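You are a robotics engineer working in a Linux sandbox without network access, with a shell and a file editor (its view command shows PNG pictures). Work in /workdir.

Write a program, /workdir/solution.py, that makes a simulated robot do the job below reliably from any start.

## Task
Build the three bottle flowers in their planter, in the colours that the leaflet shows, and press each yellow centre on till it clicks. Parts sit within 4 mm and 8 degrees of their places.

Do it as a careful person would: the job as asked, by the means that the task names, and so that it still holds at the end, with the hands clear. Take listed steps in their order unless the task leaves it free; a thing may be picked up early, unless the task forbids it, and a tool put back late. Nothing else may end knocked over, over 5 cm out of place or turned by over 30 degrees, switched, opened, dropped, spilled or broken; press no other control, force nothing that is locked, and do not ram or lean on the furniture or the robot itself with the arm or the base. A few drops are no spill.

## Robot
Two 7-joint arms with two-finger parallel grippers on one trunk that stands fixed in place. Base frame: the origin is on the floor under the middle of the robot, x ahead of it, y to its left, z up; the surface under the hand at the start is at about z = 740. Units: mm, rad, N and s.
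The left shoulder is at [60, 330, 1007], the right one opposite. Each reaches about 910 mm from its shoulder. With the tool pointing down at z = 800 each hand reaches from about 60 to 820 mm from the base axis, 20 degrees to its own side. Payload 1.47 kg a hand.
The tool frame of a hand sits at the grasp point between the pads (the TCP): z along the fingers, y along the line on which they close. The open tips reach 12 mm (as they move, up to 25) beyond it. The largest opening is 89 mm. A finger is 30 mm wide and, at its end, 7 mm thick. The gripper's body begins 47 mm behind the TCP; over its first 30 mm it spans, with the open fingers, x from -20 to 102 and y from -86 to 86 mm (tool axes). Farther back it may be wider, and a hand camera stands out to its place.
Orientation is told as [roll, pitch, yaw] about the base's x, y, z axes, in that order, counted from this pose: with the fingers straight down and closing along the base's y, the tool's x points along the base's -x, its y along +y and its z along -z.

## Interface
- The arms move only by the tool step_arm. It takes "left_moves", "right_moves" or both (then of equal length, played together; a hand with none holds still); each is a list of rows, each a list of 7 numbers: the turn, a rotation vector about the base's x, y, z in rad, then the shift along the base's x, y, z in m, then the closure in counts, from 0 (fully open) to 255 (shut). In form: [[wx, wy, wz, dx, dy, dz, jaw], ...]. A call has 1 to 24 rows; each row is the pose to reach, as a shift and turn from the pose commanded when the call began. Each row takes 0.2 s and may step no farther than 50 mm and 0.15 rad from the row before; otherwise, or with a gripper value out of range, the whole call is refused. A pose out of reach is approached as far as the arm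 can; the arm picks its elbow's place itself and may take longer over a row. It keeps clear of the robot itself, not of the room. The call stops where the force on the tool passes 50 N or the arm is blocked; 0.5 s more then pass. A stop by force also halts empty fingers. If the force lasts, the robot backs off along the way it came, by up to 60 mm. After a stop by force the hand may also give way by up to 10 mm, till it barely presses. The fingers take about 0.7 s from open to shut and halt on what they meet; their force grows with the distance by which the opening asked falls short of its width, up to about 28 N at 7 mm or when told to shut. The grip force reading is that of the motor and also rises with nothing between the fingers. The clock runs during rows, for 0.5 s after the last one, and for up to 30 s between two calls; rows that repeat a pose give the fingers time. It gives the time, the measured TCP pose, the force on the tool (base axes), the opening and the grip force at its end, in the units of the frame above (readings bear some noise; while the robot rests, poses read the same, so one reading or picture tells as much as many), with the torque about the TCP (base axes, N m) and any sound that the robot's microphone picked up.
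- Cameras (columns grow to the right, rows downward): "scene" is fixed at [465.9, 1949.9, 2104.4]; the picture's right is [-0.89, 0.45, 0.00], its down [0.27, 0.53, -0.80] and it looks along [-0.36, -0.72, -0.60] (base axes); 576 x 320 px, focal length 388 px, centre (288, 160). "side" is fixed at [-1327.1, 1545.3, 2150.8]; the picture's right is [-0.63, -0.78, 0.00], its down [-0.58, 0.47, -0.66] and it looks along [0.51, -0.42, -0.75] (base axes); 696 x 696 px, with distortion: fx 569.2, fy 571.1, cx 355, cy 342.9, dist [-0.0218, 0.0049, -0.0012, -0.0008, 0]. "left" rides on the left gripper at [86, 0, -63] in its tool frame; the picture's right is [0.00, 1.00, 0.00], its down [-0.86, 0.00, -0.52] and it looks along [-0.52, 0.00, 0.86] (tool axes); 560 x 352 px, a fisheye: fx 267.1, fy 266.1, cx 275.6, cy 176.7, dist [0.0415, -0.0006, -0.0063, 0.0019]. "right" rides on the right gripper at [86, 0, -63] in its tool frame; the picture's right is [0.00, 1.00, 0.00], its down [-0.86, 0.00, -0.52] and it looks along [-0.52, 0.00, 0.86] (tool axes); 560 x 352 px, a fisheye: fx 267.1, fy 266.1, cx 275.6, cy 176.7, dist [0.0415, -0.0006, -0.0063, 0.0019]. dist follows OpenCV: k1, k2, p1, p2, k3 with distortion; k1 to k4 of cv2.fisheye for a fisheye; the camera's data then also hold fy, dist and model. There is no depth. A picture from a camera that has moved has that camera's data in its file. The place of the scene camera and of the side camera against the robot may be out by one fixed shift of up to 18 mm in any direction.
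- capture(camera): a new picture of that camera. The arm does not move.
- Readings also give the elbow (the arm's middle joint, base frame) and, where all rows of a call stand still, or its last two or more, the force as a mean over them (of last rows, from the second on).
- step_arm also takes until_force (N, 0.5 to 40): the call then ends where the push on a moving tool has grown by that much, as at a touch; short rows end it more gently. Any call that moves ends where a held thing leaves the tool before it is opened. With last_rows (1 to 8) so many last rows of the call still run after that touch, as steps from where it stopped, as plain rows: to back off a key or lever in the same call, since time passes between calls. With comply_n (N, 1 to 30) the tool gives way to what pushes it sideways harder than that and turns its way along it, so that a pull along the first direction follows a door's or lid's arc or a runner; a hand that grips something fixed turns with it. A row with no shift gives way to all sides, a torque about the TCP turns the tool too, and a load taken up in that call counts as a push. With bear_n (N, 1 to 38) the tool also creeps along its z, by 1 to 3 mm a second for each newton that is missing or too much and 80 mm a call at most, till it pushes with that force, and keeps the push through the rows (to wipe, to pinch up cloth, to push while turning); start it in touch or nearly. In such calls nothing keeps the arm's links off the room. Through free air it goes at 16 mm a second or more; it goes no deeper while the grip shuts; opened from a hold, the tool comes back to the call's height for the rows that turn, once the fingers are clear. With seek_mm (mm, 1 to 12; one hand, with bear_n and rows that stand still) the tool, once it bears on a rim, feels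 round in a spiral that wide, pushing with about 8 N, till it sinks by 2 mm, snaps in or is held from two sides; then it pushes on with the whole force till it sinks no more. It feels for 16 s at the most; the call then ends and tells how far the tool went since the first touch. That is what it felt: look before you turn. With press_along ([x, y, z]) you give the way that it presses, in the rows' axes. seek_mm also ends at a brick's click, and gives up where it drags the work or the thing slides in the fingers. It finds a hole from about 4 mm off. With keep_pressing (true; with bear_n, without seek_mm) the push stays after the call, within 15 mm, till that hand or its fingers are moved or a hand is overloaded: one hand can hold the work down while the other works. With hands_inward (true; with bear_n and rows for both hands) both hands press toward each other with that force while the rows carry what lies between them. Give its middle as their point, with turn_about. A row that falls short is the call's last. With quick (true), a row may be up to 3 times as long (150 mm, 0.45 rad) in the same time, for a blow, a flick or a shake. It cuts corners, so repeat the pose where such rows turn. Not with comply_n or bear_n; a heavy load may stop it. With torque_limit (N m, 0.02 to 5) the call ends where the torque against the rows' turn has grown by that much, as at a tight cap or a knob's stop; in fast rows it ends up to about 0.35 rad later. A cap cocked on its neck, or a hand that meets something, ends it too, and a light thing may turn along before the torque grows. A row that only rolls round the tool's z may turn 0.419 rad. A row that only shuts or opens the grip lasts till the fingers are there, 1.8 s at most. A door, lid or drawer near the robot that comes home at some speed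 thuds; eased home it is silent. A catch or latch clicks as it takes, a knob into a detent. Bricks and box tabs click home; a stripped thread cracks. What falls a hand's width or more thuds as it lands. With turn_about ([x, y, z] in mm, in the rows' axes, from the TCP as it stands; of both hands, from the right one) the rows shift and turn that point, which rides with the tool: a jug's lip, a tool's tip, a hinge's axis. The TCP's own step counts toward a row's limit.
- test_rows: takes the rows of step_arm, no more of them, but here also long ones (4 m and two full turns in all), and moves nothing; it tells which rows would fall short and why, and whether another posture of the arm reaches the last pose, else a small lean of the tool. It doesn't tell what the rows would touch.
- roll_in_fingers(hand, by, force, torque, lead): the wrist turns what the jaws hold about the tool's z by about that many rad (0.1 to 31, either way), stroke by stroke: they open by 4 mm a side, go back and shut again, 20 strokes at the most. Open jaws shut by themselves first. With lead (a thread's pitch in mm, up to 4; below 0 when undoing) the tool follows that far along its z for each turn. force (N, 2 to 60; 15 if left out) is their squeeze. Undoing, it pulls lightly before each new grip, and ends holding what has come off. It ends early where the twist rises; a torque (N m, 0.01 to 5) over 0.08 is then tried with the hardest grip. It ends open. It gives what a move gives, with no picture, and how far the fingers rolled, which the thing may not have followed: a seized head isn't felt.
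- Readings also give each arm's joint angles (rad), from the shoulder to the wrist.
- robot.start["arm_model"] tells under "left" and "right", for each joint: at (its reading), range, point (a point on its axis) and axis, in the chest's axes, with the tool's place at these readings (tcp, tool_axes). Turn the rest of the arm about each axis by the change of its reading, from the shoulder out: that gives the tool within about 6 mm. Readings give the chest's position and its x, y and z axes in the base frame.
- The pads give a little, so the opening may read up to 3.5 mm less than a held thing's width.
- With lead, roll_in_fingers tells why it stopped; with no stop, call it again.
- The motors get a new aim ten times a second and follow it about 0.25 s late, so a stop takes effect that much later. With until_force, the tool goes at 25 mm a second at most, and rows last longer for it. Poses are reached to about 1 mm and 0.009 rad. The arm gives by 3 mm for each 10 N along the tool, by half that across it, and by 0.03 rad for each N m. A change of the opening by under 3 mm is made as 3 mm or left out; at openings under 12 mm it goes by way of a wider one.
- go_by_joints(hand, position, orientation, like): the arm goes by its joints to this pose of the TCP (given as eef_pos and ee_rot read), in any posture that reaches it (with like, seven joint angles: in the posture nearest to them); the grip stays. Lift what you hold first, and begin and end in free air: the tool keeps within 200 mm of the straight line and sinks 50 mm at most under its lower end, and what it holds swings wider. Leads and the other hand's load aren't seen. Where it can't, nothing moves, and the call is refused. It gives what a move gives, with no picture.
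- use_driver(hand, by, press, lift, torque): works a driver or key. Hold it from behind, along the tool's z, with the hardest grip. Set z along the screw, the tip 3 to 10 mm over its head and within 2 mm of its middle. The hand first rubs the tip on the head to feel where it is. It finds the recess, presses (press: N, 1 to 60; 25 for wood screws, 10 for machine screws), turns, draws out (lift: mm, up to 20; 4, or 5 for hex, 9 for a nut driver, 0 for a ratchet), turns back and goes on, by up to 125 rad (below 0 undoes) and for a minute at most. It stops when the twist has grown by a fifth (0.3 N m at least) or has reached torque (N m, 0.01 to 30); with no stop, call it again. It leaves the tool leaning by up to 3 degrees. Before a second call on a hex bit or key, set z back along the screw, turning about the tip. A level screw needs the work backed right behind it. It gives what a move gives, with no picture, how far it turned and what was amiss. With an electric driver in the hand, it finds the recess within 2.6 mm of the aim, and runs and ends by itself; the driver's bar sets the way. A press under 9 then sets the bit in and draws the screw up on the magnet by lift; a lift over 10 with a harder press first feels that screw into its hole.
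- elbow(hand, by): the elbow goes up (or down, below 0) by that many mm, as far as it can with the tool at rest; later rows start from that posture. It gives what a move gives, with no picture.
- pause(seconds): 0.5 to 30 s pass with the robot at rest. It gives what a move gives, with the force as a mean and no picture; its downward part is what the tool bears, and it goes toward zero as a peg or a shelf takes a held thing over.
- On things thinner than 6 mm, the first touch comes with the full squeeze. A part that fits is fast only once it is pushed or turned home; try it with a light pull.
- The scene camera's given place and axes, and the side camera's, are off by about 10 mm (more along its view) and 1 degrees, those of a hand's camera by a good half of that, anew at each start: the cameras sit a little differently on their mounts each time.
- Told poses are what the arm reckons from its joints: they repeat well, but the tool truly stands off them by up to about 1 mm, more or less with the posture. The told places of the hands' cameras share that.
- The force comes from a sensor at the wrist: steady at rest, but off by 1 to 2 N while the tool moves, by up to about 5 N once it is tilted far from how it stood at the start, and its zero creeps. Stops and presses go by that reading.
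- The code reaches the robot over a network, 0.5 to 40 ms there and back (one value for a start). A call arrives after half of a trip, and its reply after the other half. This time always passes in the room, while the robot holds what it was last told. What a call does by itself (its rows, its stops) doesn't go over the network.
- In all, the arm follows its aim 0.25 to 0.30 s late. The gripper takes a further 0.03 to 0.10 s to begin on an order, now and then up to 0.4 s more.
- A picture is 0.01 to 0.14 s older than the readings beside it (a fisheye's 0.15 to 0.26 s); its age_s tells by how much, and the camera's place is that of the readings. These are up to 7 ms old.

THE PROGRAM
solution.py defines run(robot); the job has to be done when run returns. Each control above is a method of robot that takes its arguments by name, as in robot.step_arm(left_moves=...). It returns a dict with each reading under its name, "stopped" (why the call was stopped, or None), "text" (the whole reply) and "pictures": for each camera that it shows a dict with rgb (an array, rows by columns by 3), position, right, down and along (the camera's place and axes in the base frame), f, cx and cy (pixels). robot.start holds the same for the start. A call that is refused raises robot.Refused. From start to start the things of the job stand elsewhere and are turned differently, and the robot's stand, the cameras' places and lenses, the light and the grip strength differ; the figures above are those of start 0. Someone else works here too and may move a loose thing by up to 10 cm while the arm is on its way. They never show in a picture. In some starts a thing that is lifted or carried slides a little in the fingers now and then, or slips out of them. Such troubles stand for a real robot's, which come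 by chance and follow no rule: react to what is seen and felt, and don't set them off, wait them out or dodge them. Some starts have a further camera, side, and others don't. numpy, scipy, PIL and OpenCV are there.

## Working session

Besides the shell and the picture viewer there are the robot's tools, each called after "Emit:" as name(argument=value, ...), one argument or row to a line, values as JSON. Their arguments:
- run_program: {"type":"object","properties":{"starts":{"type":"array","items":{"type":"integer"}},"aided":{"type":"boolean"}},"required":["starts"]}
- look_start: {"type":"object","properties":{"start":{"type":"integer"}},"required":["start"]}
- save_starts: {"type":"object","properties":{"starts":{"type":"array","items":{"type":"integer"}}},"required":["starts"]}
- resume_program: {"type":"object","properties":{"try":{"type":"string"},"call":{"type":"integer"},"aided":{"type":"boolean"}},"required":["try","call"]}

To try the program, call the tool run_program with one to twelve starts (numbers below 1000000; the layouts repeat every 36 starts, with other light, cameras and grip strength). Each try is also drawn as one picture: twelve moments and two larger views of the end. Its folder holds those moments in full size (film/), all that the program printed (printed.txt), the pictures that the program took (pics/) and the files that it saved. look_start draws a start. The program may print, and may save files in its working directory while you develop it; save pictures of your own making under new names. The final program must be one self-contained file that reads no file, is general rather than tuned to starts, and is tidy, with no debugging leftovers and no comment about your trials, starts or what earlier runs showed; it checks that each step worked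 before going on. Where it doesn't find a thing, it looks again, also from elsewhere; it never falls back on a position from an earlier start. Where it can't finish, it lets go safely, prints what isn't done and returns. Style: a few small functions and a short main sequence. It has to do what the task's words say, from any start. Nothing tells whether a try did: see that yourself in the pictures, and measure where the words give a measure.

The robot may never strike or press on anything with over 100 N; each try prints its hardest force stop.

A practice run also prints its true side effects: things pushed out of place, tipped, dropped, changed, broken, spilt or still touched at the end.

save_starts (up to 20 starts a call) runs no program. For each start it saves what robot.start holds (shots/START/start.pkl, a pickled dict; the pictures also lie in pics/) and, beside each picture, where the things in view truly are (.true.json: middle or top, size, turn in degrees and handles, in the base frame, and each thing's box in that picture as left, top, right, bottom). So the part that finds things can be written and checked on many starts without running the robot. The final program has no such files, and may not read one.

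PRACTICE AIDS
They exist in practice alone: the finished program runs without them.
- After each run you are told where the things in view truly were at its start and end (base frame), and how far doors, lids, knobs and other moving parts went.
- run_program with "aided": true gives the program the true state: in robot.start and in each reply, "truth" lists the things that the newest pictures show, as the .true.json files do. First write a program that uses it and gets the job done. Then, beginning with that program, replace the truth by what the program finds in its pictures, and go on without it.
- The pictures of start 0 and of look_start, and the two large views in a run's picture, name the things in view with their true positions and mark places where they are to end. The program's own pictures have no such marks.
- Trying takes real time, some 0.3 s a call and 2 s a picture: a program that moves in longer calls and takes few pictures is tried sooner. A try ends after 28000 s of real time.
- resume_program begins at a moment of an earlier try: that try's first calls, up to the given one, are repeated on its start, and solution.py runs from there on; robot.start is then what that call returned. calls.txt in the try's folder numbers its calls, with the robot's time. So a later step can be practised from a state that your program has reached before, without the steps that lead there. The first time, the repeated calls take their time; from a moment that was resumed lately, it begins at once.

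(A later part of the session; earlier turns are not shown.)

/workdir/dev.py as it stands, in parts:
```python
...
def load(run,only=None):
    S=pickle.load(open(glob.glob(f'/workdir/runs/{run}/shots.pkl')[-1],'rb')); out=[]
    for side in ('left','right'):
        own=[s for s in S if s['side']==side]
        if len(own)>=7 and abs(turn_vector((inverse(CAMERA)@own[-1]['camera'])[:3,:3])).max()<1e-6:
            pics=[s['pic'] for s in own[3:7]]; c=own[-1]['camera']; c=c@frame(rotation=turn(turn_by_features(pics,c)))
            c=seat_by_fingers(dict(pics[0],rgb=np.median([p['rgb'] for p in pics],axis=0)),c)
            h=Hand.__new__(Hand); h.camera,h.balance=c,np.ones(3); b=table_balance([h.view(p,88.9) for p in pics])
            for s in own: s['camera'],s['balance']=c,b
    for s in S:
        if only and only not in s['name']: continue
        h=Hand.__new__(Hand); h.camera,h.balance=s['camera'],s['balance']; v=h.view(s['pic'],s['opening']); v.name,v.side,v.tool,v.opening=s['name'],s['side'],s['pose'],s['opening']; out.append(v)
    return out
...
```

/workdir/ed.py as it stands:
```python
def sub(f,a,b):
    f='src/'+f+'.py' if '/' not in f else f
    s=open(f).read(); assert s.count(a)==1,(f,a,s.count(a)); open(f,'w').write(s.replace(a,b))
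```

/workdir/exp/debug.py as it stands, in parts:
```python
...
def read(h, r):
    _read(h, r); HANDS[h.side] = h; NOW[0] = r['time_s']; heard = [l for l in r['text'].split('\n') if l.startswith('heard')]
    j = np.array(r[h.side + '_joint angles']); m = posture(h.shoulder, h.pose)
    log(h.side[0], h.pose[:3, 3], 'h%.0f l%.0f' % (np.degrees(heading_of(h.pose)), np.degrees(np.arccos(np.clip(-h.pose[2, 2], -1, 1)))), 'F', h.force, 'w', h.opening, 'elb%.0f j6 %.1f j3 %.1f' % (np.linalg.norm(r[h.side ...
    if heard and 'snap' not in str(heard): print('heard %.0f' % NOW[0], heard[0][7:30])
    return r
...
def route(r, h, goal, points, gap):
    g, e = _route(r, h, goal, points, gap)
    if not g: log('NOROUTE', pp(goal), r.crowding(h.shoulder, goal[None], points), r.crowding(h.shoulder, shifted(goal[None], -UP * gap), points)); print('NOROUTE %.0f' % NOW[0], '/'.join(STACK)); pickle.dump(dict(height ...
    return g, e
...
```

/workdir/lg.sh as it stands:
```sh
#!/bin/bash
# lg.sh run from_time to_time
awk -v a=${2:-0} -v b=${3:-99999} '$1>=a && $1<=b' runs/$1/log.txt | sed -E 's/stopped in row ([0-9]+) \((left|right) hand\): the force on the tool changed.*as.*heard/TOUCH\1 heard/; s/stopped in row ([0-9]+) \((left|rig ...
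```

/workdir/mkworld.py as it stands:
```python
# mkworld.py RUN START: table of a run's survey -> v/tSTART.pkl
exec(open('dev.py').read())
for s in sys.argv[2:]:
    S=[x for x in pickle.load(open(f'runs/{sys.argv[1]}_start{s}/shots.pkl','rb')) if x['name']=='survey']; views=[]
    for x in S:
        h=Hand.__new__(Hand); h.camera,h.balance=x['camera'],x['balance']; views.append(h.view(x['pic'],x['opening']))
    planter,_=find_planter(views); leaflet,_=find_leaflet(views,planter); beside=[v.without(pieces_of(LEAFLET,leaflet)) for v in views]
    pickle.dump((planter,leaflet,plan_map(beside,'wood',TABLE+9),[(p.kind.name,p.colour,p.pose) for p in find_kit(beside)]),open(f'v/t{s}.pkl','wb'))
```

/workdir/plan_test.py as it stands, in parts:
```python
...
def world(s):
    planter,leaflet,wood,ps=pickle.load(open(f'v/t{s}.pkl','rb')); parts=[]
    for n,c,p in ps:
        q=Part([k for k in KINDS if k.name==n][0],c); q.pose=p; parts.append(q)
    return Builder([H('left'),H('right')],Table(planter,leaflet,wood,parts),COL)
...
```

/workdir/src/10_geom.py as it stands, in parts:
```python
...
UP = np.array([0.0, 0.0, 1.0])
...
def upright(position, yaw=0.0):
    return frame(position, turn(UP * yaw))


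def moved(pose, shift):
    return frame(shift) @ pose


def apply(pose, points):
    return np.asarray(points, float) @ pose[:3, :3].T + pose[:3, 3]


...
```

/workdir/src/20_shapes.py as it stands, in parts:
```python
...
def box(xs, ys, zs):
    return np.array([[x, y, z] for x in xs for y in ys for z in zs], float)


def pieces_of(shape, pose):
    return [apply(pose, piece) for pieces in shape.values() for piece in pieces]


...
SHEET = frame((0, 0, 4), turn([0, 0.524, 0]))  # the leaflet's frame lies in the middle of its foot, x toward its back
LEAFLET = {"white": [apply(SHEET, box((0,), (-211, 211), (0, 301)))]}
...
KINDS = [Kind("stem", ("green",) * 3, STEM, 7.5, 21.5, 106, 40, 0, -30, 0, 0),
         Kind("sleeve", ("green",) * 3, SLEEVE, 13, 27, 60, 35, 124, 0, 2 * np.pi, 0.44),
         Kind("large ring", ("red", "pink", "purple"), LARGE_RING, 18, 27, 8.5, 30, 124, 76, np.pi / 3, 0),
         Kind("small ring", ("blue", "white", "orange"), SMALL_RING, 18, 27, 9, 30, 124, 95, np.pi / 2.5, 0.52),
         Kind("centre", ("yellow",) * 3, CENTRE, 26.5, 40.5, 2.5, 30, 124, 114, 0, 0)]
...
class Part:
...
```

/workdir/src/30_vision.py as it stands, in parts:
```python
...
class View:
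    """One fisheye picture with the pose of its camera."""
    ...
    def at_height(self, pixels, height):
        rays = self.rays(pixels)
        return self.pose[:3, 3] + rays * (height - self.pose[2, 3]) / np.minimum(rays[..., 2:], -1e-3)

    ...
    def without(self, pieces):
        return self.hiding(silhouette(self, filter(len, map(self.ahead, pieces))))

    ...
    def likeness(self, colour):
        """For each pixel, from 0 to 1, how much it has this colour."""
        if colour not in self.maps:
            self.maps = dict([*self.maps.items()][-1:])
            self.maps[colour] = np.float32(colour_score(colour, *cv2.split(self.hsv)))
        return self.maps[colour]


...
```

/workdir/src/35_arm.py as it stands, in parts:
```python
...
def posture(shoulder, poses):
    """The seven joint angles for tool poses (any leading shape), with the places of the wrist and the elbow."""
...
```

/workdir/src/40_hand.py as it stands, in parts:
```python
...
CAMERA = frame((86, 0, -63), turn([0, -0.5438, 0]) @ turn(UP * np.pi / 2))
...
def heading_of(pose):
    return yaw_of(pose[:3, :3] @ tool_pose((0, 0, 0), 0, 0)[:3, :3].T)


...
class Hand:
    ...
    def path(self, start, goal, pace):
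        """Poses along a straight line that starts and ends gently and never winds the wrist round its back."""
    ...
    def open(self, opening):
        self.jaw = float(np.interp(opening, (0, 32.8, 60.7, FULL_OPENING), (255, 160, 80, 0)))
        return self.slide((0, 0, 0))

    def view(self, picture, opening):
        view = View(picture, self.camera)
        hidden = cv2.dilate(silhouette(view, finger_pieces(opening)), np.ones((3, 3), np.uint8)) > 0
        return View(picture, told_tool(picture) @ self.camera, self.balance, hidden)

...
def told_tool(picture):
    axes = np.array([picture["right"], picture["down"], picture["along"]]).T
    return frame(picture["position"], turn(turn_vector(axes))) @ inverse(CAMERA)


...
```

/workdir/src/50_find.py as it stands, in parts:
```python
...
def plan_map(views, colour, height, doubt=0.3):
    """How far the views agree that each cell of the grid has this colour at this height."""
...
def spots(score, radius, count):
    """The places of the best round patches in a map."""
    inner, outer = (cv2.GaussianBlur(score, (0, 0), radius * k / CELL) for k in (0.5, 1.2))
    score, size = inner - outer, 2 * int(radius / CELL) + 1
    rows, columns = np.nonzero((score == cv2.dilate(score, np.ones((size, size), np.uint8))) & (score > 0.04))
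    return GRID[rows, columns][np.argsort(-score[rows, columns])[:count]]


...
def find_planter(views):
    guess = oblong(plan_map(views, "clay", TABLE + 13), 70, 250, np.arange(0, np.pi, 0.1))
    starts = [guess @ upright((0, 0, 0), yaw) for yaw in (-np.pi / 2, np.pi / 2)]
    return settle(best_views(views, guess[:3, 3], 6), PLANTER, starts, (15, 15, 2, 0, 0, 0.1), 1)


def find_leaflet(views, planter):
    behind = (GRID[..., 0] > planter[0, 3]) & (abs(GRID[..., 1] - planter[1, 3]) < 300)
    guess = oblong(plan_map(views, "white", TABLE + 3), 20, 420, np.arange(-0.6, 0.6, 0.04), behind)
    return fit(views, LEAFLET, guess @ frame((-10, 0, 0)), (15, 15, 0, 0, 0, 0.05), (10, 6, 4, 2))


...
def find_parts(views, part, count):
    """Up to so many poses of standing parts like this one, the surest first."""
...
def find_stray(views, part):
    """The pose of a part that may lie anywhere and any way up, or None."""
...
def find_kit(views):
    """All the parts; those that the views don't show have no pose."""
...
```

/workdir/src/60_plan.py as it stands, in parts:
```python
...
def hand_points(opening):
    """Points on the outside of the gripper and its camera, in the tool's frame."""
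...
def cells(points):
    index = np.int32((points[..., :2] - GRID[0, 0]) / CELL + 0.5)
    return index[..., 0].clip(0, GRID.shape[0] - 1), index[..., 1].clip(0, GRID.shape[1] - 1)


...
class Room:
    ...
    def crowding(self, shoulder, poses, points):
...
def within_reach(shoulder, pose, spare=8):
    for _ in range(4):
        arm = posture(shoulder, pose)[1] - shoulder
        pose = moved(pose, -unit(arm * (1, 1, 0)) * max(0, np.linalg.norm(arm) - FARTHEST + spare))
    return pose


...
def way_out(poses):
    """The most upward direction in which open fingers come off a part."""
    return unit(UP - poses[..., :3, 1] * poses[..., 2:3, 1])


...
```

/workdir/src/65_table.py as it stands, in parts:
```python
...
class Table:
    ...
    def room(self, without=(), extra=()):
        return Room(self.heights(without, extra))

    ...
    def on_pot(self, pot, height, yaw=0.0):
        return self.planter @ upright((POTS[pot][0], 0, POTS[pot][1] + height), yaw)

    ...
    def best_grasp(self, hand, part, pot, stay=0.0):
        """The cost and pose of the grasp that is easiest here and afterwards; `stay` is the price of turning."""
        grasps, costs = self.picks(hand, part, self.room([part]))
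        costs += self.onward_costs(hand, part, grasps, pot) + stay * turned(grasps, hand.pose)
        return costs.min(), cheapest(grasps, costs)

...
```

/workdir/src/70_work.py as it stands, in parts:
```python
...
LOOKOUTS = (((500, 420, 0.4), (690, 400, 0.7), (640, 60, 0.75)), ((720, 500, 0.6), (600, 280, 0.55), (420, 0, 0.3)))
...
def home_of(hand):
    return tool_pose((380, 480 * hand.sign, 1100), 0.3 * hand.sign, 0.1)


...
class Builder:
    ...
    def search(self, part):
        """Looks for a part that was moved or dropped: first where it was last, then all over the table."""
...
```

```bash
cd /workdir && ./lg.sh 037_start174 640 885 | grep -v -E "^ ?[0-9]+ (l|r) " | cut -c1-130; grep -n "'white'" runs/037_start174/log.txt | head -5 | cut -c1-140; cat plan_test.py | head -40
```

```text
 642 let_go
 646 adjust blue small ring 0
 646 sits blue small ring
 646 pic 90
 646 settle ['blue'] [472.2 33. 881.1] ax[0. -0.] yaw 9 d [-0.1 0.4 -1.8] share 0.96
 646 add_next
 646 rearrange white small ring
 646 SETBACK the white small ring had to be set right first
 646 search white small ring
 654 look_for white small ring
 659 pic 91
 666 pic 92
 673 pic 93
 673 settle ['white'] [758.7 408.9 929.5] ax[-0.1 1. 0.2] yaw -165 d [-7.9 2.3 184.5] share 0.26
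 673 settle ['white'] [818.5 316.8 904.] ax[-0.8 0.4 -0.5] yaw -79 d [15.8 -16.2 159.] share 0.39
 673 settle ['white'] [732.8 380.4 883.5] ax[0.6 0.8 0.] yaw 144 d [-8. -4.2 138.5] share 0.35
 673 settle ['white'] [835.8 283.6 859.8] ax[-0.8 0.2 -0.5] yaw -105 d [21.5 -6.7 114.8] share 0.38
 673 look_for white small ring
 707 pic 94
 711 pic 95
 715 pic 96
 715 settle ['white'] [294.8 44.1 744.7] ax[-26.7 -7.8] yaw 47 d [1.1 3.8 -0.3] share 0.37
 715 settle ['white'] [360.2 137.4 848.5] ax[-15.1 30.] yaw 43 d [8.2 8.8 103.5] share 0.31
 715 settle ['white'] [392.6 149.7 881.2] ax[-19. 21.8] yaw 3 d [-10.4 -2.5 136.2] share 0.31
 715 settle ['white'] [300.6 96.4 754.] ax[-26.8 -4.9] yaw 22 d [-7.8 1.4 9.] share 0.34
 715 settle ['white'] [732.8 380.4 883.5] ax[0.6 0.8 0.] yaw 144 d [0. 0. 0.] share 0.00
 715 add_next
 715 fetch white small ring 1
 746 inspect white small ring
 755 pic 97
 757 pic 98
 757 settle ['white'] [291.7 32.8 743.3] ax[0.7 0.5 0.5] yaw 28 d [-3.1 -11.4 -1.3] share 0.22
 757 fit ['white'] [291.7 32.8 743.3] ax[0.7 0.5 0.5] yaw 28 d [0. 0. 0.] share 0.28
 757 SETBACK the white small ring is not where it was
 757 SETBACK the white small ring is not where it was
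 757 search white small ring
 757 look_for white small ring
 763 pic 99
 769 pic 100
 777 pic 101
 777 settle ['white'] [459.4 78.9 759.1] ax[-0.9 -0. -0.4] yaw -96 d [4.3 1.1 14.1] share 0.32
 777 settle ['white'] [284.3 -3.5 774.1] ax[-0.9 -0.4 -0.1] yaw -60 d [-1.1 8.6 29.1] share 0.68
 777 settle ['white'] [284.1 -96.2 774.9] ax[-0.9 0.5 -0.1] yaw -83 d [-5.8 -12.9 29.9] share 0.39
 777 settle ['white'] [173.9 270.2 868.3] ax[-0.9 0.4 0.] yaw -116 d [2.6 -0.7 123.3] share 0.42
 777 look_for white small ring
 811 pic 102
 816 pic 103
 820 swing
 830 pic 104
 830 settle ['white'] [357.1 558. 743.3] ax[1.7 2.3] yaw 34 d [4.4 -1.9 -1.7] share 0.64
 830 look_for white small ring
 855 pic 105
 864 pic 106
 871 pic 107
 871 settle ['white'] [334.7 569.3 740.8] ax[0.2 -0.4] yaw 37 d [-1.7 0.9 -4.2] share 0.89
 871 settle ['white'] [359.4 561.7 741.6] ax[-2.8 -2.5] yaw 40 d [2.3 3.7 -1.7] share 0.09
 871 add_next
 871 fetch white small ring 1
 877 inspect white small ring
 881 pic 108
 883 pic 109
 883 settle ['white'] [334.2 569.4 742.2] ax[0.8 -0.4] yaw 37 d [-0.6 0.1 1.3] share 0.96
 883 fit ['white'] [334.2 569.4 742.2] ax[0.8 -0.4] yaw 37 d [0. 0. 0.] share 0.98
 883 grip white small ring
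62:   61 . settle ['white'] [839.  317.1 749. ] ax[21.6 -8.3] yaw 47 d [-3.5 -0.4  4. ] share 0.37
63:   61 . settle ['white'] [269.2   1.9 746.6] ax[21.2 -3.5] yaw 35 d [-5.8  1.9  1.6] share 0.28
64:   61 . settle ['white'] [271.2 143.6 747.6] ax[  8.8 -24.4] yaw 26 d [3.7 3.6 2.6] share 0.26
65:   61 . settle ['white'] [ 268.9 -136.   742.8] ax[12.8  1.1] yaw 35 d [ 1.4  1.5 -2.2] share 0.29
66:   61 . settle ['white'] [269.9 193.8 745. ] ax[11.9 -3.3] yaw 34 d [-0.1 -1.2 -0. ] share 0.23
exec(open('dev.py').read())
import time
class H(Hand):
    def __init__(s,side): s.side=side; s.sign=1 if side=='left' else -1; s.shoulder=np.array([60,330*s.sign,1007.]); s.pose=home_of(s); s.opening=27; s.camera=CAMERA; s.failures=[]
COL={k:k.colours for k in KINDS}
def world(s):
    planter,leaflet,wood,ps=pickle.load(open(f'v/t{s}.pkl','rb')); parts=[]
    for n,c,p in ps:
        q=Part([k for k in KINDS if k.name==n][0],c); q.pose=p; parts.append(q)
    return Builder([H('left'),H('right')],Table(planter,leaflet,wood,parts),COL)
def aside(B,part,hand,grasp,room):
    T=B.table; held=inverse(grasp)@part.pose; play=part.play(); origin=part.pose; part.pose=None
    spots,spare=T.free_spots(part.radius); level,c=setting_down(part,held,play)
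    poses=np.array([[upright(spot,yaw)@level for yaw in HEADINGS[::5]] for spot in spots])
    costs=room.cost(hand.shoulder,shifted(poses,UP*2),hand_points(play),base=(ramp(spare,50,0)+np.linalg.norm(spots-T.planter[:3,3],axis=1)/1000)[:,None])
    goal=poses[np.unravel_index(costs.argmin(),costs.shape)]; part.pose=origin
    return costs.min(),goal,held
if __name__=='__main__':
  for s in map(int,sys.argv[1:]):
    B=world(s); T=B.table; t0=time.time(); out=[]
    def rearrange(part,room): 
        h=min(B.hands,key=lambda h:T.best_grasp(h,part,None)[0]); c,g=T.best_grasp(h,part,None); c2,goal,held=aside(B,part,h,g,room); out.append(f'[way {part.name} {c:.1f} {c2:.1f} to {(goal@held)[:2,3].round()}]'); part.pose=goal@held
    B.rearrange=rearrange
    for p in T.parts:
        if not p.tall: B.make_way(p)
    for k in KINDS:
        for _ in POTS:
            c,part,pot,h=B.choose(k); out.append('%s%.1f'%(h.side[0],c)); B.hand=h; part.pot=pot; part.pose=T.on_pot(pot,k.seat,k.yaw)
    print(s,*out,'%.0fs'%(time.time()-t0),flush=True)
```

```bash
cd /workdir && cat dev.py && cat > t37.py <<'P'
exec(open('dev.py').read())
run=sys.argv[1]
S=[x for x in pickle.load(open(f'runs/{run}/shots.pkl','rb')) if x['name']=='survey']; views=[]
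for x in S:
    h=Hand.__new__(Hand); h.camera,h.balance=x['camera'],x['balance']; views.append(h.view(x['pic'],x['opening']))
planter,_=find_planter(views); leaflet,_=find_leaflet(views,planter); beside=[v.without(pieces_of(LEAFLET,leaflet)) for v in views]
m=plan_map(beside,'white',753); p=Part(KINDS[3],'white'); sp=spots(m,p.radius,12); print(sp)
im=cv2.cvtColor(np.uint8(m*255),cv2.COLOR_GRAY2BGR)
for i,s in enumerate(sp):
    r,c=cells(s); cv2.circle(im,(int(c),int(r)),12,(0,0,255),1); cv2.putText(im,str(i),(int(c)+12,int(r)),0,.4,(0,255,255),1)
im=cv2.resize(im[::-1,::-1],(1120,655))
ims=[np.uint8(np.clip(v.rgb,0,255))[...,::-1] for v in (views[0],views[3])]; lk=[cv2.cvtColor(np.uint8(v.likeness('white')*255*~b.hidden),cv2.COLOR_GRAY2BGR) for v,b in zip((views[0],views[3]),(beside[0],beside[3]))]
cv2.imwrite('v/a.png',np.vstack([im,np.hstack(ims),np.hstack(lk)]))
P
python3 t37.py 037_start174
```

```text
import glob,pickle,json,sys
import numpy as np
for f in sorted(glob.glob('/workdir/src/[0-8]*.py')): exec(compile(open(f).read(),f,'exec'))
np.set_printoptions(precision=2,suppress=True,linewidth=160)
def draw(view,items,centre=None,half=70,scale=4):
    """items: list of (shape,pose)"""
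    im=np.clip(view.rgb,0,255).astype(np.uint8)
    if centre is None: o=np.zeros(2); im=cv2.resize(im,None,fx=scale,fy=scale,interpolation=cv2.INTER_CUBIC)
    else:
        o=np.round(view.project(centre))-half
        im=cv2.resize(cv2.getRectSubPix(im,(2*half+1,2*half+1),tuple(map(float,o+half))),None,fx=scale,fy=scale,interpolation=cv2.INTER_CUBIC)
    for shape,pose in items:
        for colour,pieces in shape.items():
            pts,edges,n,found=match_edges(view,[apply(pose,p) for p in pieces],colour,2)
            for q,f in zip(view.project(pts),found):
                cv2.circle(im,tuple(np.int32((q-o+.5)*scale-.5)),1,(0,255,0) if f else (255,0,255),-1)
    return im
def sheet(ims,cols,out='/workdir/v/a.png'):
    h=max(i.shape[0] for i in ims); w=max(i.shape[1] for i in ims)
    ims=[cv2.copyMakeBorder(i,0,h-i.shape[0],0,w-i.shape[1],cv2.BORDER_CONSTANT) for i in ims]
    while len(ims)%cols: ims.append(np.zeros_like(ims[0]))
    cv2.imwrite(out,np.vstack([np.hstack(ims[i:i+cols]) for i in range(0,len(ims),cols)])[:,:,::-1])
def shape_fit(make,x0,obs,sig,iters=6,reach=(4,3,2,2,2,2)):
    """obs: list of [views,pose,freedom]; fits shape params jointly with poses (numerical, via normal displacement)"""
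    x=np.array(x0,float); sig=np.array(sig,float)
    for it in range(iters):
        rows=[]
        for o in obs: o[1],sh=fit(o[0],make(x),o[1],o[2],(reach[it],2))
        data=[]
        S=make(x)
        for k,(views,pose,fr) in enumerate(obs):
            for v in views:
                for c,ps in S.items():
                    P=[apply(pose,p) for p in ps]
                    pts,e,n,f=match_edges(v,P,c,reach[it]); 
                    if not f.any(): continue
                    pts=apply(inverse(pose),pts[f]); allp=np.concatenate(ps)
                    # express each point by the two vertices of its segment
                    W=np.zeros((len(pts),len(allp))); best=np.full(len(pts),1e9); off=0
                    for p in ps:
                        loc=v.local(apply(pose,p))
                        if loc[:,2].min()>=15:
                            h=cv2.convexHull(np.float32(loc[:,:2]/loc[:,2:]),returnPoints=False)[:,0]
                            for a,b in zip(h,np.roll(h,-1)):
                                d=p[b]-p[a]; t=np.clip((pts-p[a])@d/(d@d+1e-9),0,1); dist=np.linalg.norm(p[a]+t[:,None]*d-pts,axis=1); m=dist<best
                                best[m]=dist[m]; W[m]=0; W[m,off+a]=1-t[m]; W[m,off+b]=t[m]
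                        off+=len(p)
                    data.append((k,v,c,W,e[f],n[f]))
        def r(z):
            S=make(z[:len(x)]); out=[]
            for k,v,c,W,e,n in data:
                d=z[len(x)+6*k:len(x)+6*k+6]*obs[k][2]; pose=frame(obs[k][1][:3,3]+d[:3],turn(d[3:])@obs[k][1][:3,:3])
                out.append(((v.project(apply(pose,W@np.concatenate(S[c])))-e)*n).sum(1))
            return np.concatenate(out+[z[len(x):]*.5,(z[:len(x)]-x0)/sig*.5])
        s=least_squares(r,np.append(x,np.zeros(6*len(obs))),loss='cauchy',f_scale=.5,max_nfev=8); x=s.x[:len(x)]
        for k in range(len(obs)):
            d=s.x[len(x)+6*k:len(x)+6*k+6]*obs[k][2]; obs[k][1]=frame(obs[k][1][:3,3]+d[:3],turn(d[3:])@obs[k][1][:3,:3])
    print(x,'med',np.median(abs(s.fun)),len(s.fun))
    return x
def load(run,only=None):
    S=pickle.load(open(glob.glob(f'/workdir/runs/{run}/shots.pkl')[-1],'rb')); out=[]
    for side in ('left','right'):
        own=[s for s in S if s['side']==side]
        if len(own)>=7 and abs(turn_vector((inverse(CAMERA)@own[-1]['camera'])[:3,:3])).max()<1e-6:
            pics=[s['pic'] for s in own[3:7]]; c=own[-1]['camera']; c=c@frame(rotation=turn(turn_by_features(pics,c)))
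            c=seat_by_fingers(dict(pics[0],rgb=np.median([p['rgb'] for p in pics],axis=0)),c)
            h=Hand.__new__(Hand); h.camera,h.balance=c,np.ones(3); b=table_balance([h.view(p,88.9) for p in pics])
            for s in own: s['camera'],s['balance']=c,b
    for s in S:
        if only and only not in s['name']: continue
        h=Hand.__new__(Hand); h.camera,h.balance=s['camera'],s['balance']; v=h.view(s['pic'],s['opening']); v.name,v.side,v.tool,v.opening=s['name'],s['side'],s['pose'],s['opening']; out.append(v)
    return out
def u8(v): return np.clip(v.rgb,0,255).astype(np.uint8)
[[ 842.5  317.5]
 [ 275.     0. ]
 [ 267.5  140. ]
 [ 267.5 -137.5]
 [ 270.   195. ]
 [ 342.5  562.5]
 [ 262.5  322.5]
 [ 270.  -367.5]
 [ 850.   -65. ]
 [ 255.  -277.5]
 [ 277.5  740. ]
 [ 577.5 -637.5]]
```

View /workdir/v/a.png

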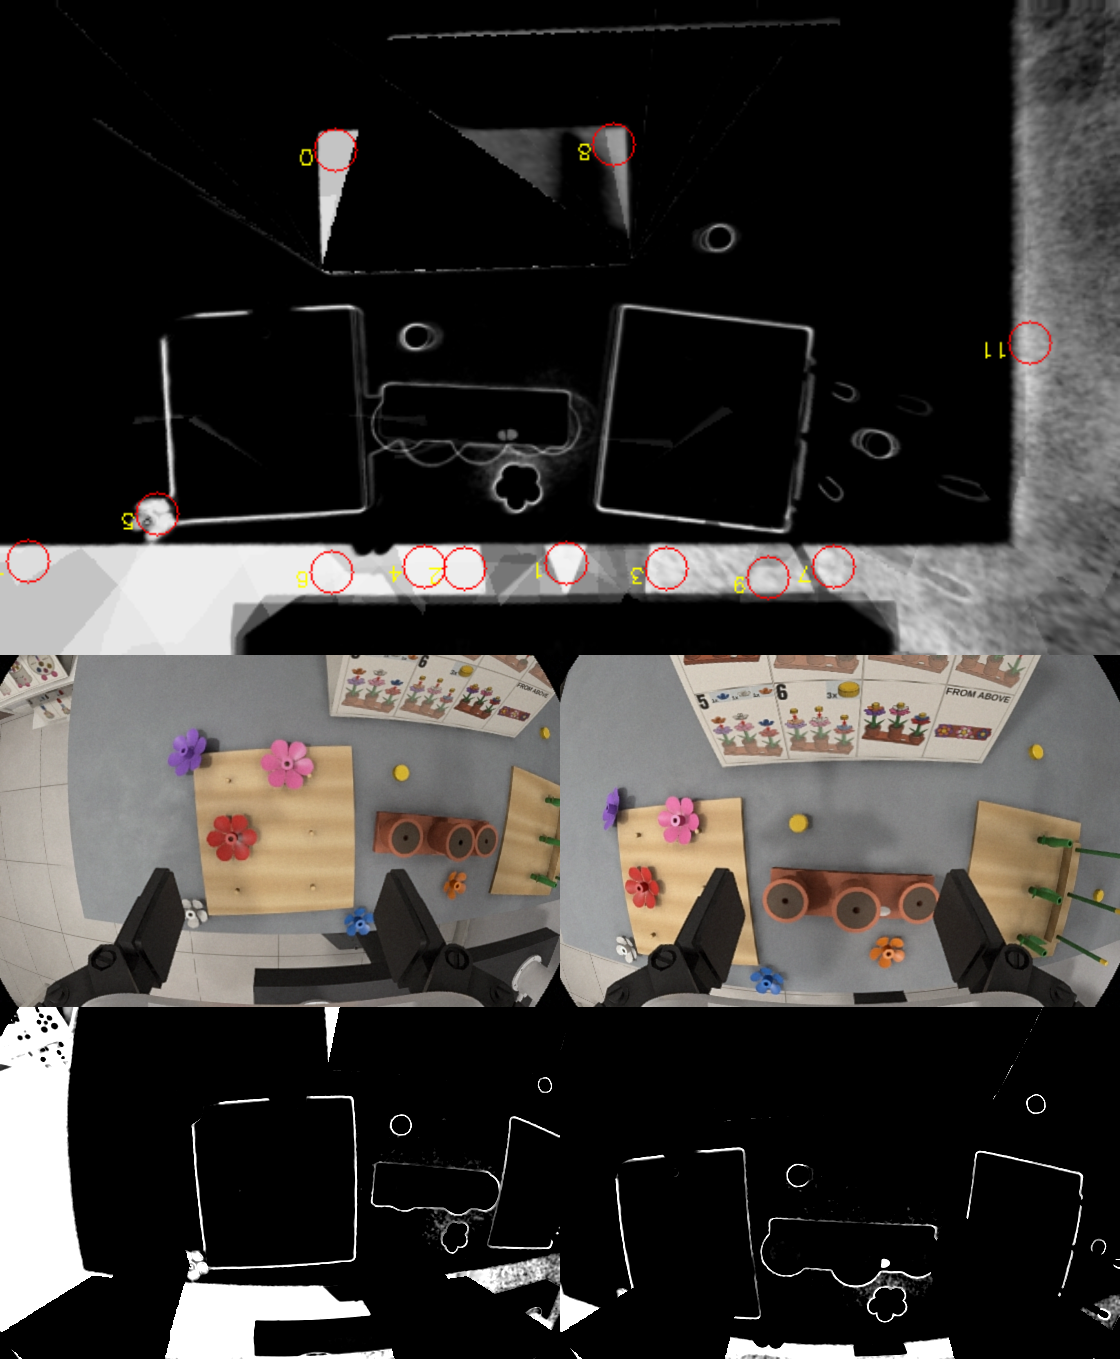

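```bash
cd /workdir; python3 - <<'P'
import glob,re,collections
rows=collections.defaultdict(list)
for f in sorted(glob.glob('runs/0[23]*_start*/log.txt')):
    L=open(f).read().split('\n'); run=f.split('/')[1]
    if int(run[:3])<22: continue
    i=0
    while i<len(L):
        m=re.match(r'\s*(\d+) ((?:\. )*)look_for (.*)',L[i])
        if m:
            depth=len(m[2]); j=i+1; sh=[]; 
            while j<len(L) and len(re.match(r'\s*\d* ?((?:\. )*)',L[j])[1])>depth:
                s=re.search(r'settle .*share ([\d.]+)',L[j])
                if s: sh.append(float(s[1]))
                j+=1
            nxt=' '.join(L[j].split()[1:]).replace('. ','')[:14] if j<len(L) else ''
            if not nxt.startswith('look_for') and not re.match(r'[lr] \[|swing',nxt): rows[m[3]].append((max(sh,default=0),run[1:3]+':'+run.split('start')[1],nxt[:4]))
        i+=1
for k,v in rows.items():
    v.sort(); print(k,len(v),' '.join('%.2f(%s %s)'%x for x in v if x[0]<.62),'| median %.2f'%v[len(v)//2][0])
P
ls runs/*/shots.pkl | wc -l; ls runs/*/shots.pkl | cut -d/ -f2 | cut -c1-3 | uniq -c | tr '\n' ' '; df -h /workdir | tail -1
```

```text
green sleeve 120 0.53(23:118 add_) 0.55(23:123 adju) 0.56(22:118 grip) 0.58(26:120 SETB) 0.59(23:119 add_) 0.59(26:120 adju) 0.60(27:131 add_) 0.60(27:131 grip) 0.61(23:118 add_) 0.61(23:118 grip) 0.61(23:118 grip) | median 0.64
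purple large ring 13  | median 0.86
yellow centre 64  | median 0.85
green stem 88 0.00(23:122 SETB) 0.00(23:122 SETB) 0.00(23:122 SETB) 0.00(23:122 SETB) 0.00(23:122 SETB) 0.00(23:122 SETB) 0.00(23:122 SETB) 0.00(23:122 SETB) 0.00(23:122 SETB) 0.00(23:122 SETB) 0.00(23:122 SETB) 0.00(23:122 SETB) 0.00(23:122 SETB) 0.00(23:122 SETB) | median 0.77
red large ring 7  | median 0.85
blue small ring 35  | median 0.92
pink large ring 13  | median 0.87
orange small ring 10  | median 0.92
white small ring 10 0.37(37:174 add_) | median 0.92
127
      1 006       1 007       1 008       3 009      12 010       2 011       1 012       6 013       9 014       4 015       5 018       7 019       8 020       8 021       8 022       8 023       8 026       8 027       8 028       1 029       1 030       1 031       1 032       8 033       7 037 /dev/vda        252G   15G   67G  19% /
```

```bash
cd /workdir && python3 - <<'P'
import glob,re,collections
# shares of the survey's fits, by colour
low=collections.defaultdict(list)
for f in sorted(glob.glob('runs/0[23]*_start*/log.txt')):
    run=f.split('/')[1]; by=collections.defaultdict(list)
    for l in open(f):
        if 'make_way' in l: break
        m=re.search(r"settle (\[.*?'\]) .*share ([\d.]+)",l)
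        if m: by[m[1]].append(float(m[2]))
    for k,v in by.items():
        n=3 if k in ("['green', 'yellow']","['green']","['yellow']") else 1
        v=sorted(v,reverse=True)
        if len(v)>=n: low[k].append((v[n-1],v[n] if len(v)>n else 0,len(v),run[1:3]+':'+run.split('start')[1]))
for k,v in low.items():
    v.sort(); print(k,len(v),'lowest',[(a,d) for a,b,c,d in v[:5]],'highest rejected',sorted([(b,d) for a,b,c,d in v])[-3:],'tries',collections.Counter(c for a,b,c,d in v))
P
```

```text
['soil', 'clay'] 71 lowest [(0.67, '21:86'), (0.72, '22:111'), (0.74, '23:122'), (0.75, '27:129'), (0.76, '26:126')] highest rejected [(0, '37:173'), (0, '37:174'), (0, '37:175')] tries Counter({1: 71})
['green', 'yellow'] 71 lowest [(0.56, '23:121'), (0.59, '21:90'), (0.6, '21:94'), (0.61, '28:131'), (0.61, '28:138')] highest rejected [(0.19, '21:90'), (0.19, '23:121'), (0.19, '26:122')] tries Counter({3: 60, 4: 9, 7: 2})
['green'] 71 lowest [(0.72, '27:128'), (0.72, '33:140'), (0.72, '28:138'), (0.73, '26:123'), (0.73, '22:116')] highest rejected [(0.79, '23:120'), (0.79, '26:120'), (0.83, '26:125')] tries Counter({3: 56, 4: 10, 5: 3, 7: 2})
['red'] 71 lowest [(0.62, '21:86'), (0.82, '20:66'), (0.86, '22:113'), (0.86, '27:124'), (0.87, '23:111')] highest rejected [(0, '37:173'), (0, '37:174'), (0, '37:175')] tries Counter({1: 71})
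['pink'] 71 lowest [(0.58, '21:86'), (0.8, '26:122'), (0.82, '20:63'), (0.83, '23:122'), (0.83, '26:126')] highest rejected [(0, '37:173'), (0, '37:174'), (0, '37:175')] tries Counter({1: 71})
['purple'] 71 lowest [(0.76, '23:119'), (0.77, '27:129'), (0.83, '22:112'), (0.84, '23:111'), (0.86, '20:66')] highest rejected [(0, '37:173'), (0, '37:174'), (0, '37:175')] tries Counter({1: 71})
['blue'] 74 lowest [(0.73, '21:86'), (0.75, '23:120'), (0.77, '20:67'), (0.79, '26:120'), (0.79, '26:126')] highest rejected [(0.79, '30:134'), (0.86, '32:137'), (0.87, '29:134')] tries Counter({1: 71, 3: 3})
['white'] 71 lowest [(0.37, '37:174'), (0.46, '22:118'), (0.46, '23:118'), (0.47, '26:118'), (0.71, '20:66')] highest rejected [(0.38, '37:173'), (0.39, '20:66'), (0.4, '20:65')] tries Counter({1: 62, 5: 4, 2: 4, 3: 1})
['orange'] 71 lowest [(0.59, '21:86'), (0.67, '20:70'), (0.71, '33:142'), (0.72, '27:124'), (0.73, '26:124')] highest rejected [(0, '37:174'), (0, '37:175'), (0.14, '21:86')] tries Counter({1: 70, 4: 1})
['yellow'] 72 lowest [(0.63, '23:121'), (0.64, '31:135'), (0.67, '21:86'), (0.69, '27:127'), (0.7, '26:127')] highest rejected [(0, '37:173'), (0, '37:174'), (0, '37:175')] tries Counter({3: 72})
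```

```bash
cd /workdir && cat > e38.py <<'P'
from ed import sub
sub('20_shapes','''LEAFLET = {"white": [apply(SHEET, box((0,), (-211, 211), (0, 301)))]}
''','''LEAFLET = {"white": [apply(SHEET, box((0,), (-211, 211), (0, 301)))]}
LEAFLET_AND_FOOT = {"white": LEAFLET["white"] + [box((0, 304), (-212, 212), (0, 3))]}
''')
sub('50_find','''def find_parts(views, part, count):
    """Up to so many poses of standing parts like this one, the surest first."""''','''def find_parts(views, part, count, least):
    """Up to so many poses of standing parts like this one that fit better than `least`, the surest first."""''')
sub('50_find','count + 4):','count + 12):')
sub('50_find','if share > 0.35 and all(np.linalg','if share > least and all(np.linalg')
sub('50_find','''def find_stray(views, part):
    """The pose of a part that may lie anywhere and any way up, or None."""''','''def find_stray(views, part, least):
    """The pose of a part that may lie anywhere and any way up, or None if nothing fits better than `least`."""''')
sub('50_find','max([(0.35, None), *found]','max([(least, None), *found]')
sub('50_find','def find_kit(views):','def find_kit(views, least):')
sub('50_find','find_parts(views, alike[0], len(alike)))','find_parts(views, alike[0], len(alike), least))')
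sub('70_work','for places in LOOKOUTS:','for places, least in zip(LOOKOUTS, (0.5, 0.35)):')
sub('70_work','view.without(pieces_of(LEAFLET, leaflet))','view.without(pieces_of(LEAFLET_AND_FOOT, leaflet))')
sub('70_work','find_kit(beside)','find_kit(beside, least)')
sub('70_work','view.without(pieces_of(LEAFLET, self.table.leaflet) + held','view.without(pieces_of(LEAFLET_AND_FOOT, self.table.leaflet) + held')
sub('70_work','find_stray(views, part)','find_stray(views, part, 0.45 if place is None else 0.35)')
P
python3 e38.py && sed -i 's/find_kit(beside)/find_kit(beside,.35)/; s/pieces_of(LEAFLET,leaflet)/pieces_of(LEAFLET_AND_FOOT,leaflet)/' mkworld.py t37.py && python3 t37.py 037_start174 && cat > t38.py <<'P'
# survey of recorded runs: shares of all accepted parts
exec(open('dev.py').read())
import time
_s=settle; SH=[]
def settle(*a):
    r=_s(*a); SH.append(r); return r
for run in sys.argv[1:]:
    S=[x for x in pickle.load(open(f'{run}/shots.pkl','rb')) if x['name']=='survey']; views=[]; t0=time.process_time()
    for x in S:
        h=Hand.__new__(Hand); h.camera,h.balance=x['camera'],x['balance']; views.append(h.view(x['pic'],x['opening']))
    del S
    planter,_=find_planter(views); leaflet,_=find_leaflet(views,planter); beside=[v.without(pieces_of(LEAFLET_AND_FOOT,leaflet)) for v in views]
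    SH.clear(); parts=find_kit(beside,.35); sh={id(p):s for p,s in SH}
    o=[(p.name,round(float(sh[id(p.pose)]),2) if p.pose is not None else 0) for p in parts]; w=[p for p in parts if p.colour=='white'][0]
    print(run[5:],len(views),'fits',len(SH),'white',None if w.pose is None else w.pose[:2,3].round(),dict(o)[w.name],'low',[x for x in o if x[1]<.6],'%.0fs'%(time.process_time()-t0),flush=True)
P
export OMP_NUM_THREADS=1 OPENBLAS_NUM_THREADS=1; python3 mkworld.py 037 165 & python3 t38.py runs/037_start174 runs/022_start118 runs/026_start118 runs/021_start86 runs/020_start6[56] runs/037_start173; wait
```

```text
[[ 275.     0. ]
 [ 267.5  140. ]
 [ 267.5 -137.5]
 [ 270.   195. ]
 [ 342.5  562.5]
 [ 262.5  322.5]
 [ 270.  -367.5]
 [ 255.  -277.5]
 [ 277.5  740. ]
 [ 577.5 -637.5]
 [ 527.5 -637.5]
 [ 352.5 -632.5]]
037_start174 14 fits 19 white [338. 564.] 0.86 low [] 24s
022_start118 14 fits 27 white [441. 221.] 0.46 low [('white small ring', 0.46)] 32s
026_start118 14 fits 27 white [441. 221.] 0.47 low [('white small ring', 0.47)] 27s
021_start86 14 fits 19 white [441. 517.] 0.77 low [('pink large ring', 0.58), ('orange small ring', 0.59)] 24s
020_start65 14 fits 17 white [429. 299.] 0.82 low [] 11s
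020_start66 14 fits 15 white [334. 569.] 0.71 low [] 16s
037_start173 14 fits 16 white [429. 299.] 0.85 low [] 14s
```

View /workdir/v/a.png

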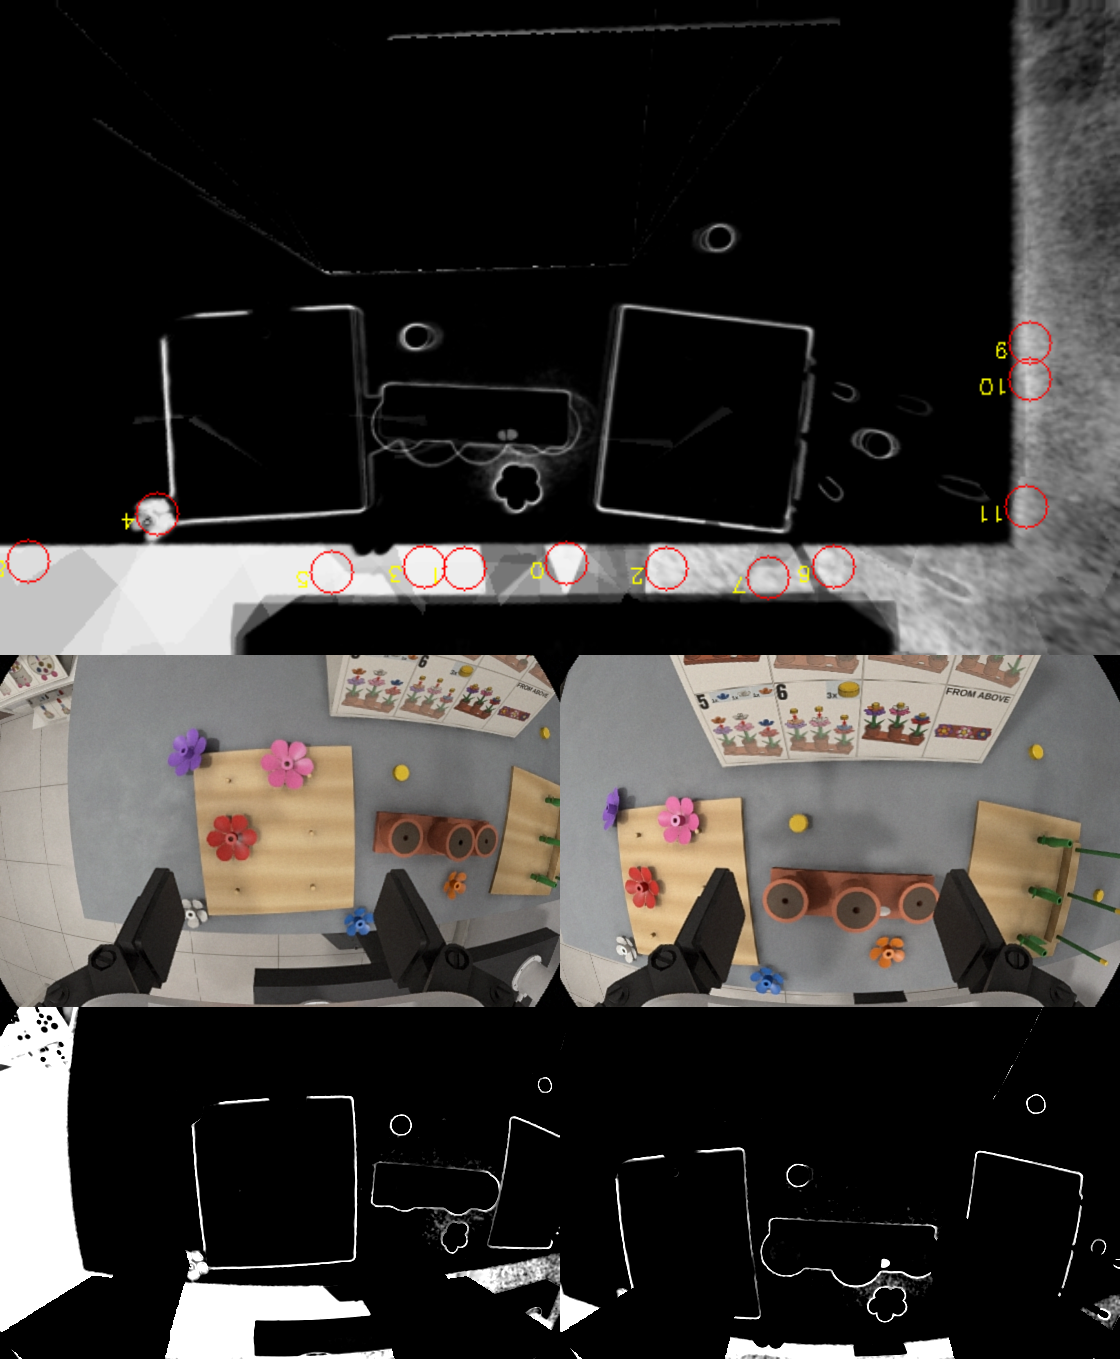

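```bash
cd /workdir && grep -h "settle \['white'\]" runs/026_start118/log.txt | cut -c1-130 | tail -8; cat > t39.py <<'P'
# offline: is the way to the chosen grasp ever refused?
__name__='x'; exec(open('plan_test.py').read())
B=world(165); T=B.table
for k in KINDS[:2]:
    for pot,p in enumerate([p for p in T.parts if p.kind is k]): p.pot=pot; p.pose=T.on_pot(pot,k.seat,k.yaw)
p=[p for p in T.parts if p.colour=='purple'][0]; p.pot=2; p.pose=T.on_pot(2,p.kind.seat,0)
part=[p for p in T.parts if p.colour=='red'][0]
pic=json.load(open('runs/036_start165/pics/085_left.json')); import PIL.Image as I
pic['rgb']=np.array(I.open('runs/036_start165/pics/085_left.png').convert('RGB')); v=View(pic,told_tool(pic)@CAMERA)
c=v.at_height(np.array([207*4/3,103*4/3]),759); print(c)
h=B.hands[0]
for dx,dy in ((0,0),(3,0),(-3,0),(0,4),(0,-4)):
    part.pose=upright([c[0]+dx,c[1]+dy,740.5],0.3); h.pose=home_of(h); h.failures=[]
    cost,g=T.best_grasp(h,part,0,.03); out=way_out(g); h.pose=moved(g,out*(part.height-part.kind.grip+35+60))
    cost,g=T.best_grasp(h,part,0,.3); top=apply(part.pose,part.corners)[:,2].max()-apply(g,hand_points(18))[:,2].min(); goal=moved(g,out*(top+14)); room=T.room()
    print(round(cost,1),g[:3,3],'h%.0f'%np.degrees(heading_of(g)),[(o,len(room.route(h,goal,hand_points(o),5)[0]),room.crowding(h.shoulder,np.array([moved(goal,UP*z) for z in range(0,200,25)]),hand_points(o)).round()) for o in (27,28)])
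P
python3 t39.py
```

```text
   64 . settle ['white'] [ 259.  -131.4  749.1] ax[-25.   13.9] yaw 34 d [1.5 3.6 4.1] share 0.21
   64 . settle ['white'] [ 441.5 -196.3  748.6] ax[-34.1 -10.1] yaw -1 d [16.5  1.2  3.6] share 0.30
  974 . . . settle ['white'] [442.5 219.1 740.8] ax[ 0.4 -0.4] yaw -2 d [ 1.1 -2.  -0.3] share 0.59
  985 . . settle ['white'] [-11.1  -0.   35.1] ax[ 0.3 -0.  -1. ] yaw 173 d [ 0.  -0.1  0.2] share 0.40
  991 . . . settle ['white'] [-11.1   0.1  35. ] ax[ 0.3 -0.  -1. ] yaw 174 d [ 0. -0.  0.] share 0.50
  993 . . . settle ['white'] [-11.4   0.1  34.9] ax[ 0.3 -0.  -1. ] yaw 173 d [-0.3  0.  -0. ] share 0.45
  996 . . . settle ['white'] [-11.5   0.   35.2] ax[ 0.3 -0.  -1. ] yaw 173 d [-0.3 -0.   0.3] share 0.62
 1010 . . . . settle ['white'] [628.8 -66.2 915.9] ax[-0.  0.] yaw 27 d [ 0.2 -0.  -0. ] share 0.94
[752.25  84.99 759.  ]
2.5 [752.29  87.78 776.88] h-91 [(27, 0, array([1., 1., 1., 0., 0., 0., 0., 0.])), (28, 0, array([1., 1., 1., 0., 0., 0., 0., 0.]))]
2.3 [754.99  87.77 776.88] h-85 [(27, 4, array([1., 1., 1., 0., 0., 0., 0., 0.])), (28, 4, array([1., 1., 1., 0., 0., 0., 0., 0.]))]
5.4 [749.29  87.78 776.88] h-91 [(27, 0, array([4., 4., 4., 0., 0., 0., 0., 0.])), (28, 0, array([164., 139., 114.,   0.,   0.,   0.,   0.,   0.]))]
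2.5 [752.29  91.78 776.88] h-91 [(27, 0, array([1., 1., 1., 0., 0., 0., 0., 0.])), (28, 0, array([1., 1., 1., 0., 0., 0., 0., 0.]))]
2.5 [752.29  83.78 776.88] h-91 [(27, 0, array([1., 1., 1., 0., 0., 0., 0., 0.])), (28, 0, array([1., 1., 1., 0., 0., 0., 0., 0.]))]
```

```bash
cd /workdir && sed -i 's/0.45 if place is None else 0.35/0.42 if place is None else 0.35/' src/70_work.py && cat >> t39.py <<'P'
points=hand_points(27); hand=h; print('goal',goal[:3,3],'span',np.linalg.norm(posture(h.shoulder,goal)[1]-h.shoulder),'from',h.pose[:3,3])
for height in np.arange(max(hand.pose[2, 3], goal[2, 3]), 1100, 50):
    goals = [within_reach(hand.shoulder, moved(end, UP * (level - end[2, 3]))) for end, level in ((hand.pose, height), (goal, height), (goal, min(height, goal[2, 3] + 130)))]
    legs = [np.array(hand.path(start, end, 30)) for start, end in zip((hand.pose, *goals), (*goals, goal))]
    print(round(height),[g[:3,3].round() for g in goals],[room.crowding(hand.shoulder,l,points).round() for l in legs])
P
python3 t39.py | tail -7
```

```text
2.5 [752.29  83.78 776.88] h-91 [(27, 0, array([1., 1., 1., 0., 0., 0., 0., 0.])), (28, 0, array([1., 1., 1., 0., 0., 0., 0., 0.]))]
goal [752.29  83.78 801.08] span 633.1470124686858 from [752.29  83.78 882.38]
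882 [array([745.,  85., 882.]), array([745.,  85., 882.]), array([745.,  85., 882.])] [array([0., 0.]), array([0., 0.]), array([0., 0.]), array([110., 124.,   4.,   1.])]
932 [array([736.,  87., 932.]), array([736.,  87., 932.]), array([736.,  87., 931.])] [array([0., 0., 0.]), array([0., 0.]), array([0., 0.]), array([  0.,   0., 113., 139.,   4.,   1.])]
982 [array([723.,  90., 982.]), array([723.,  90., 982.]), array([736.,  87., 931.])] [array([0., 0., 0., 0., 0.]), array([0., 0.]), array([0., 0., 0.]), array([  0.,   0., 113., 139.,   4.,   1.])]
1032 [array([ 705.,   93., 1032.]), array([ 705.,   93., 1032.]), array([736.,  87., 931.])] [array([0., 0., 0., 0., 0., 0., 0.]), array([0., 0.]), array([0., 0., 0., 0., 0.]), array([  0.,   0., 113., 139.,   4.,   1.])]
1082 [array([ 682.,   97., 1082.]), array([ 682.,   97., 1082.]), array([736.,  87., 931.])] [array([0., 0., 0., 0., 0., 0., 0., 0., 0.]), array([0., 0.]), array([0., 0., 0., 0., 0., 0., 0.]), array([  0.,   0., 113., 139.,   4.,   1.])]
```

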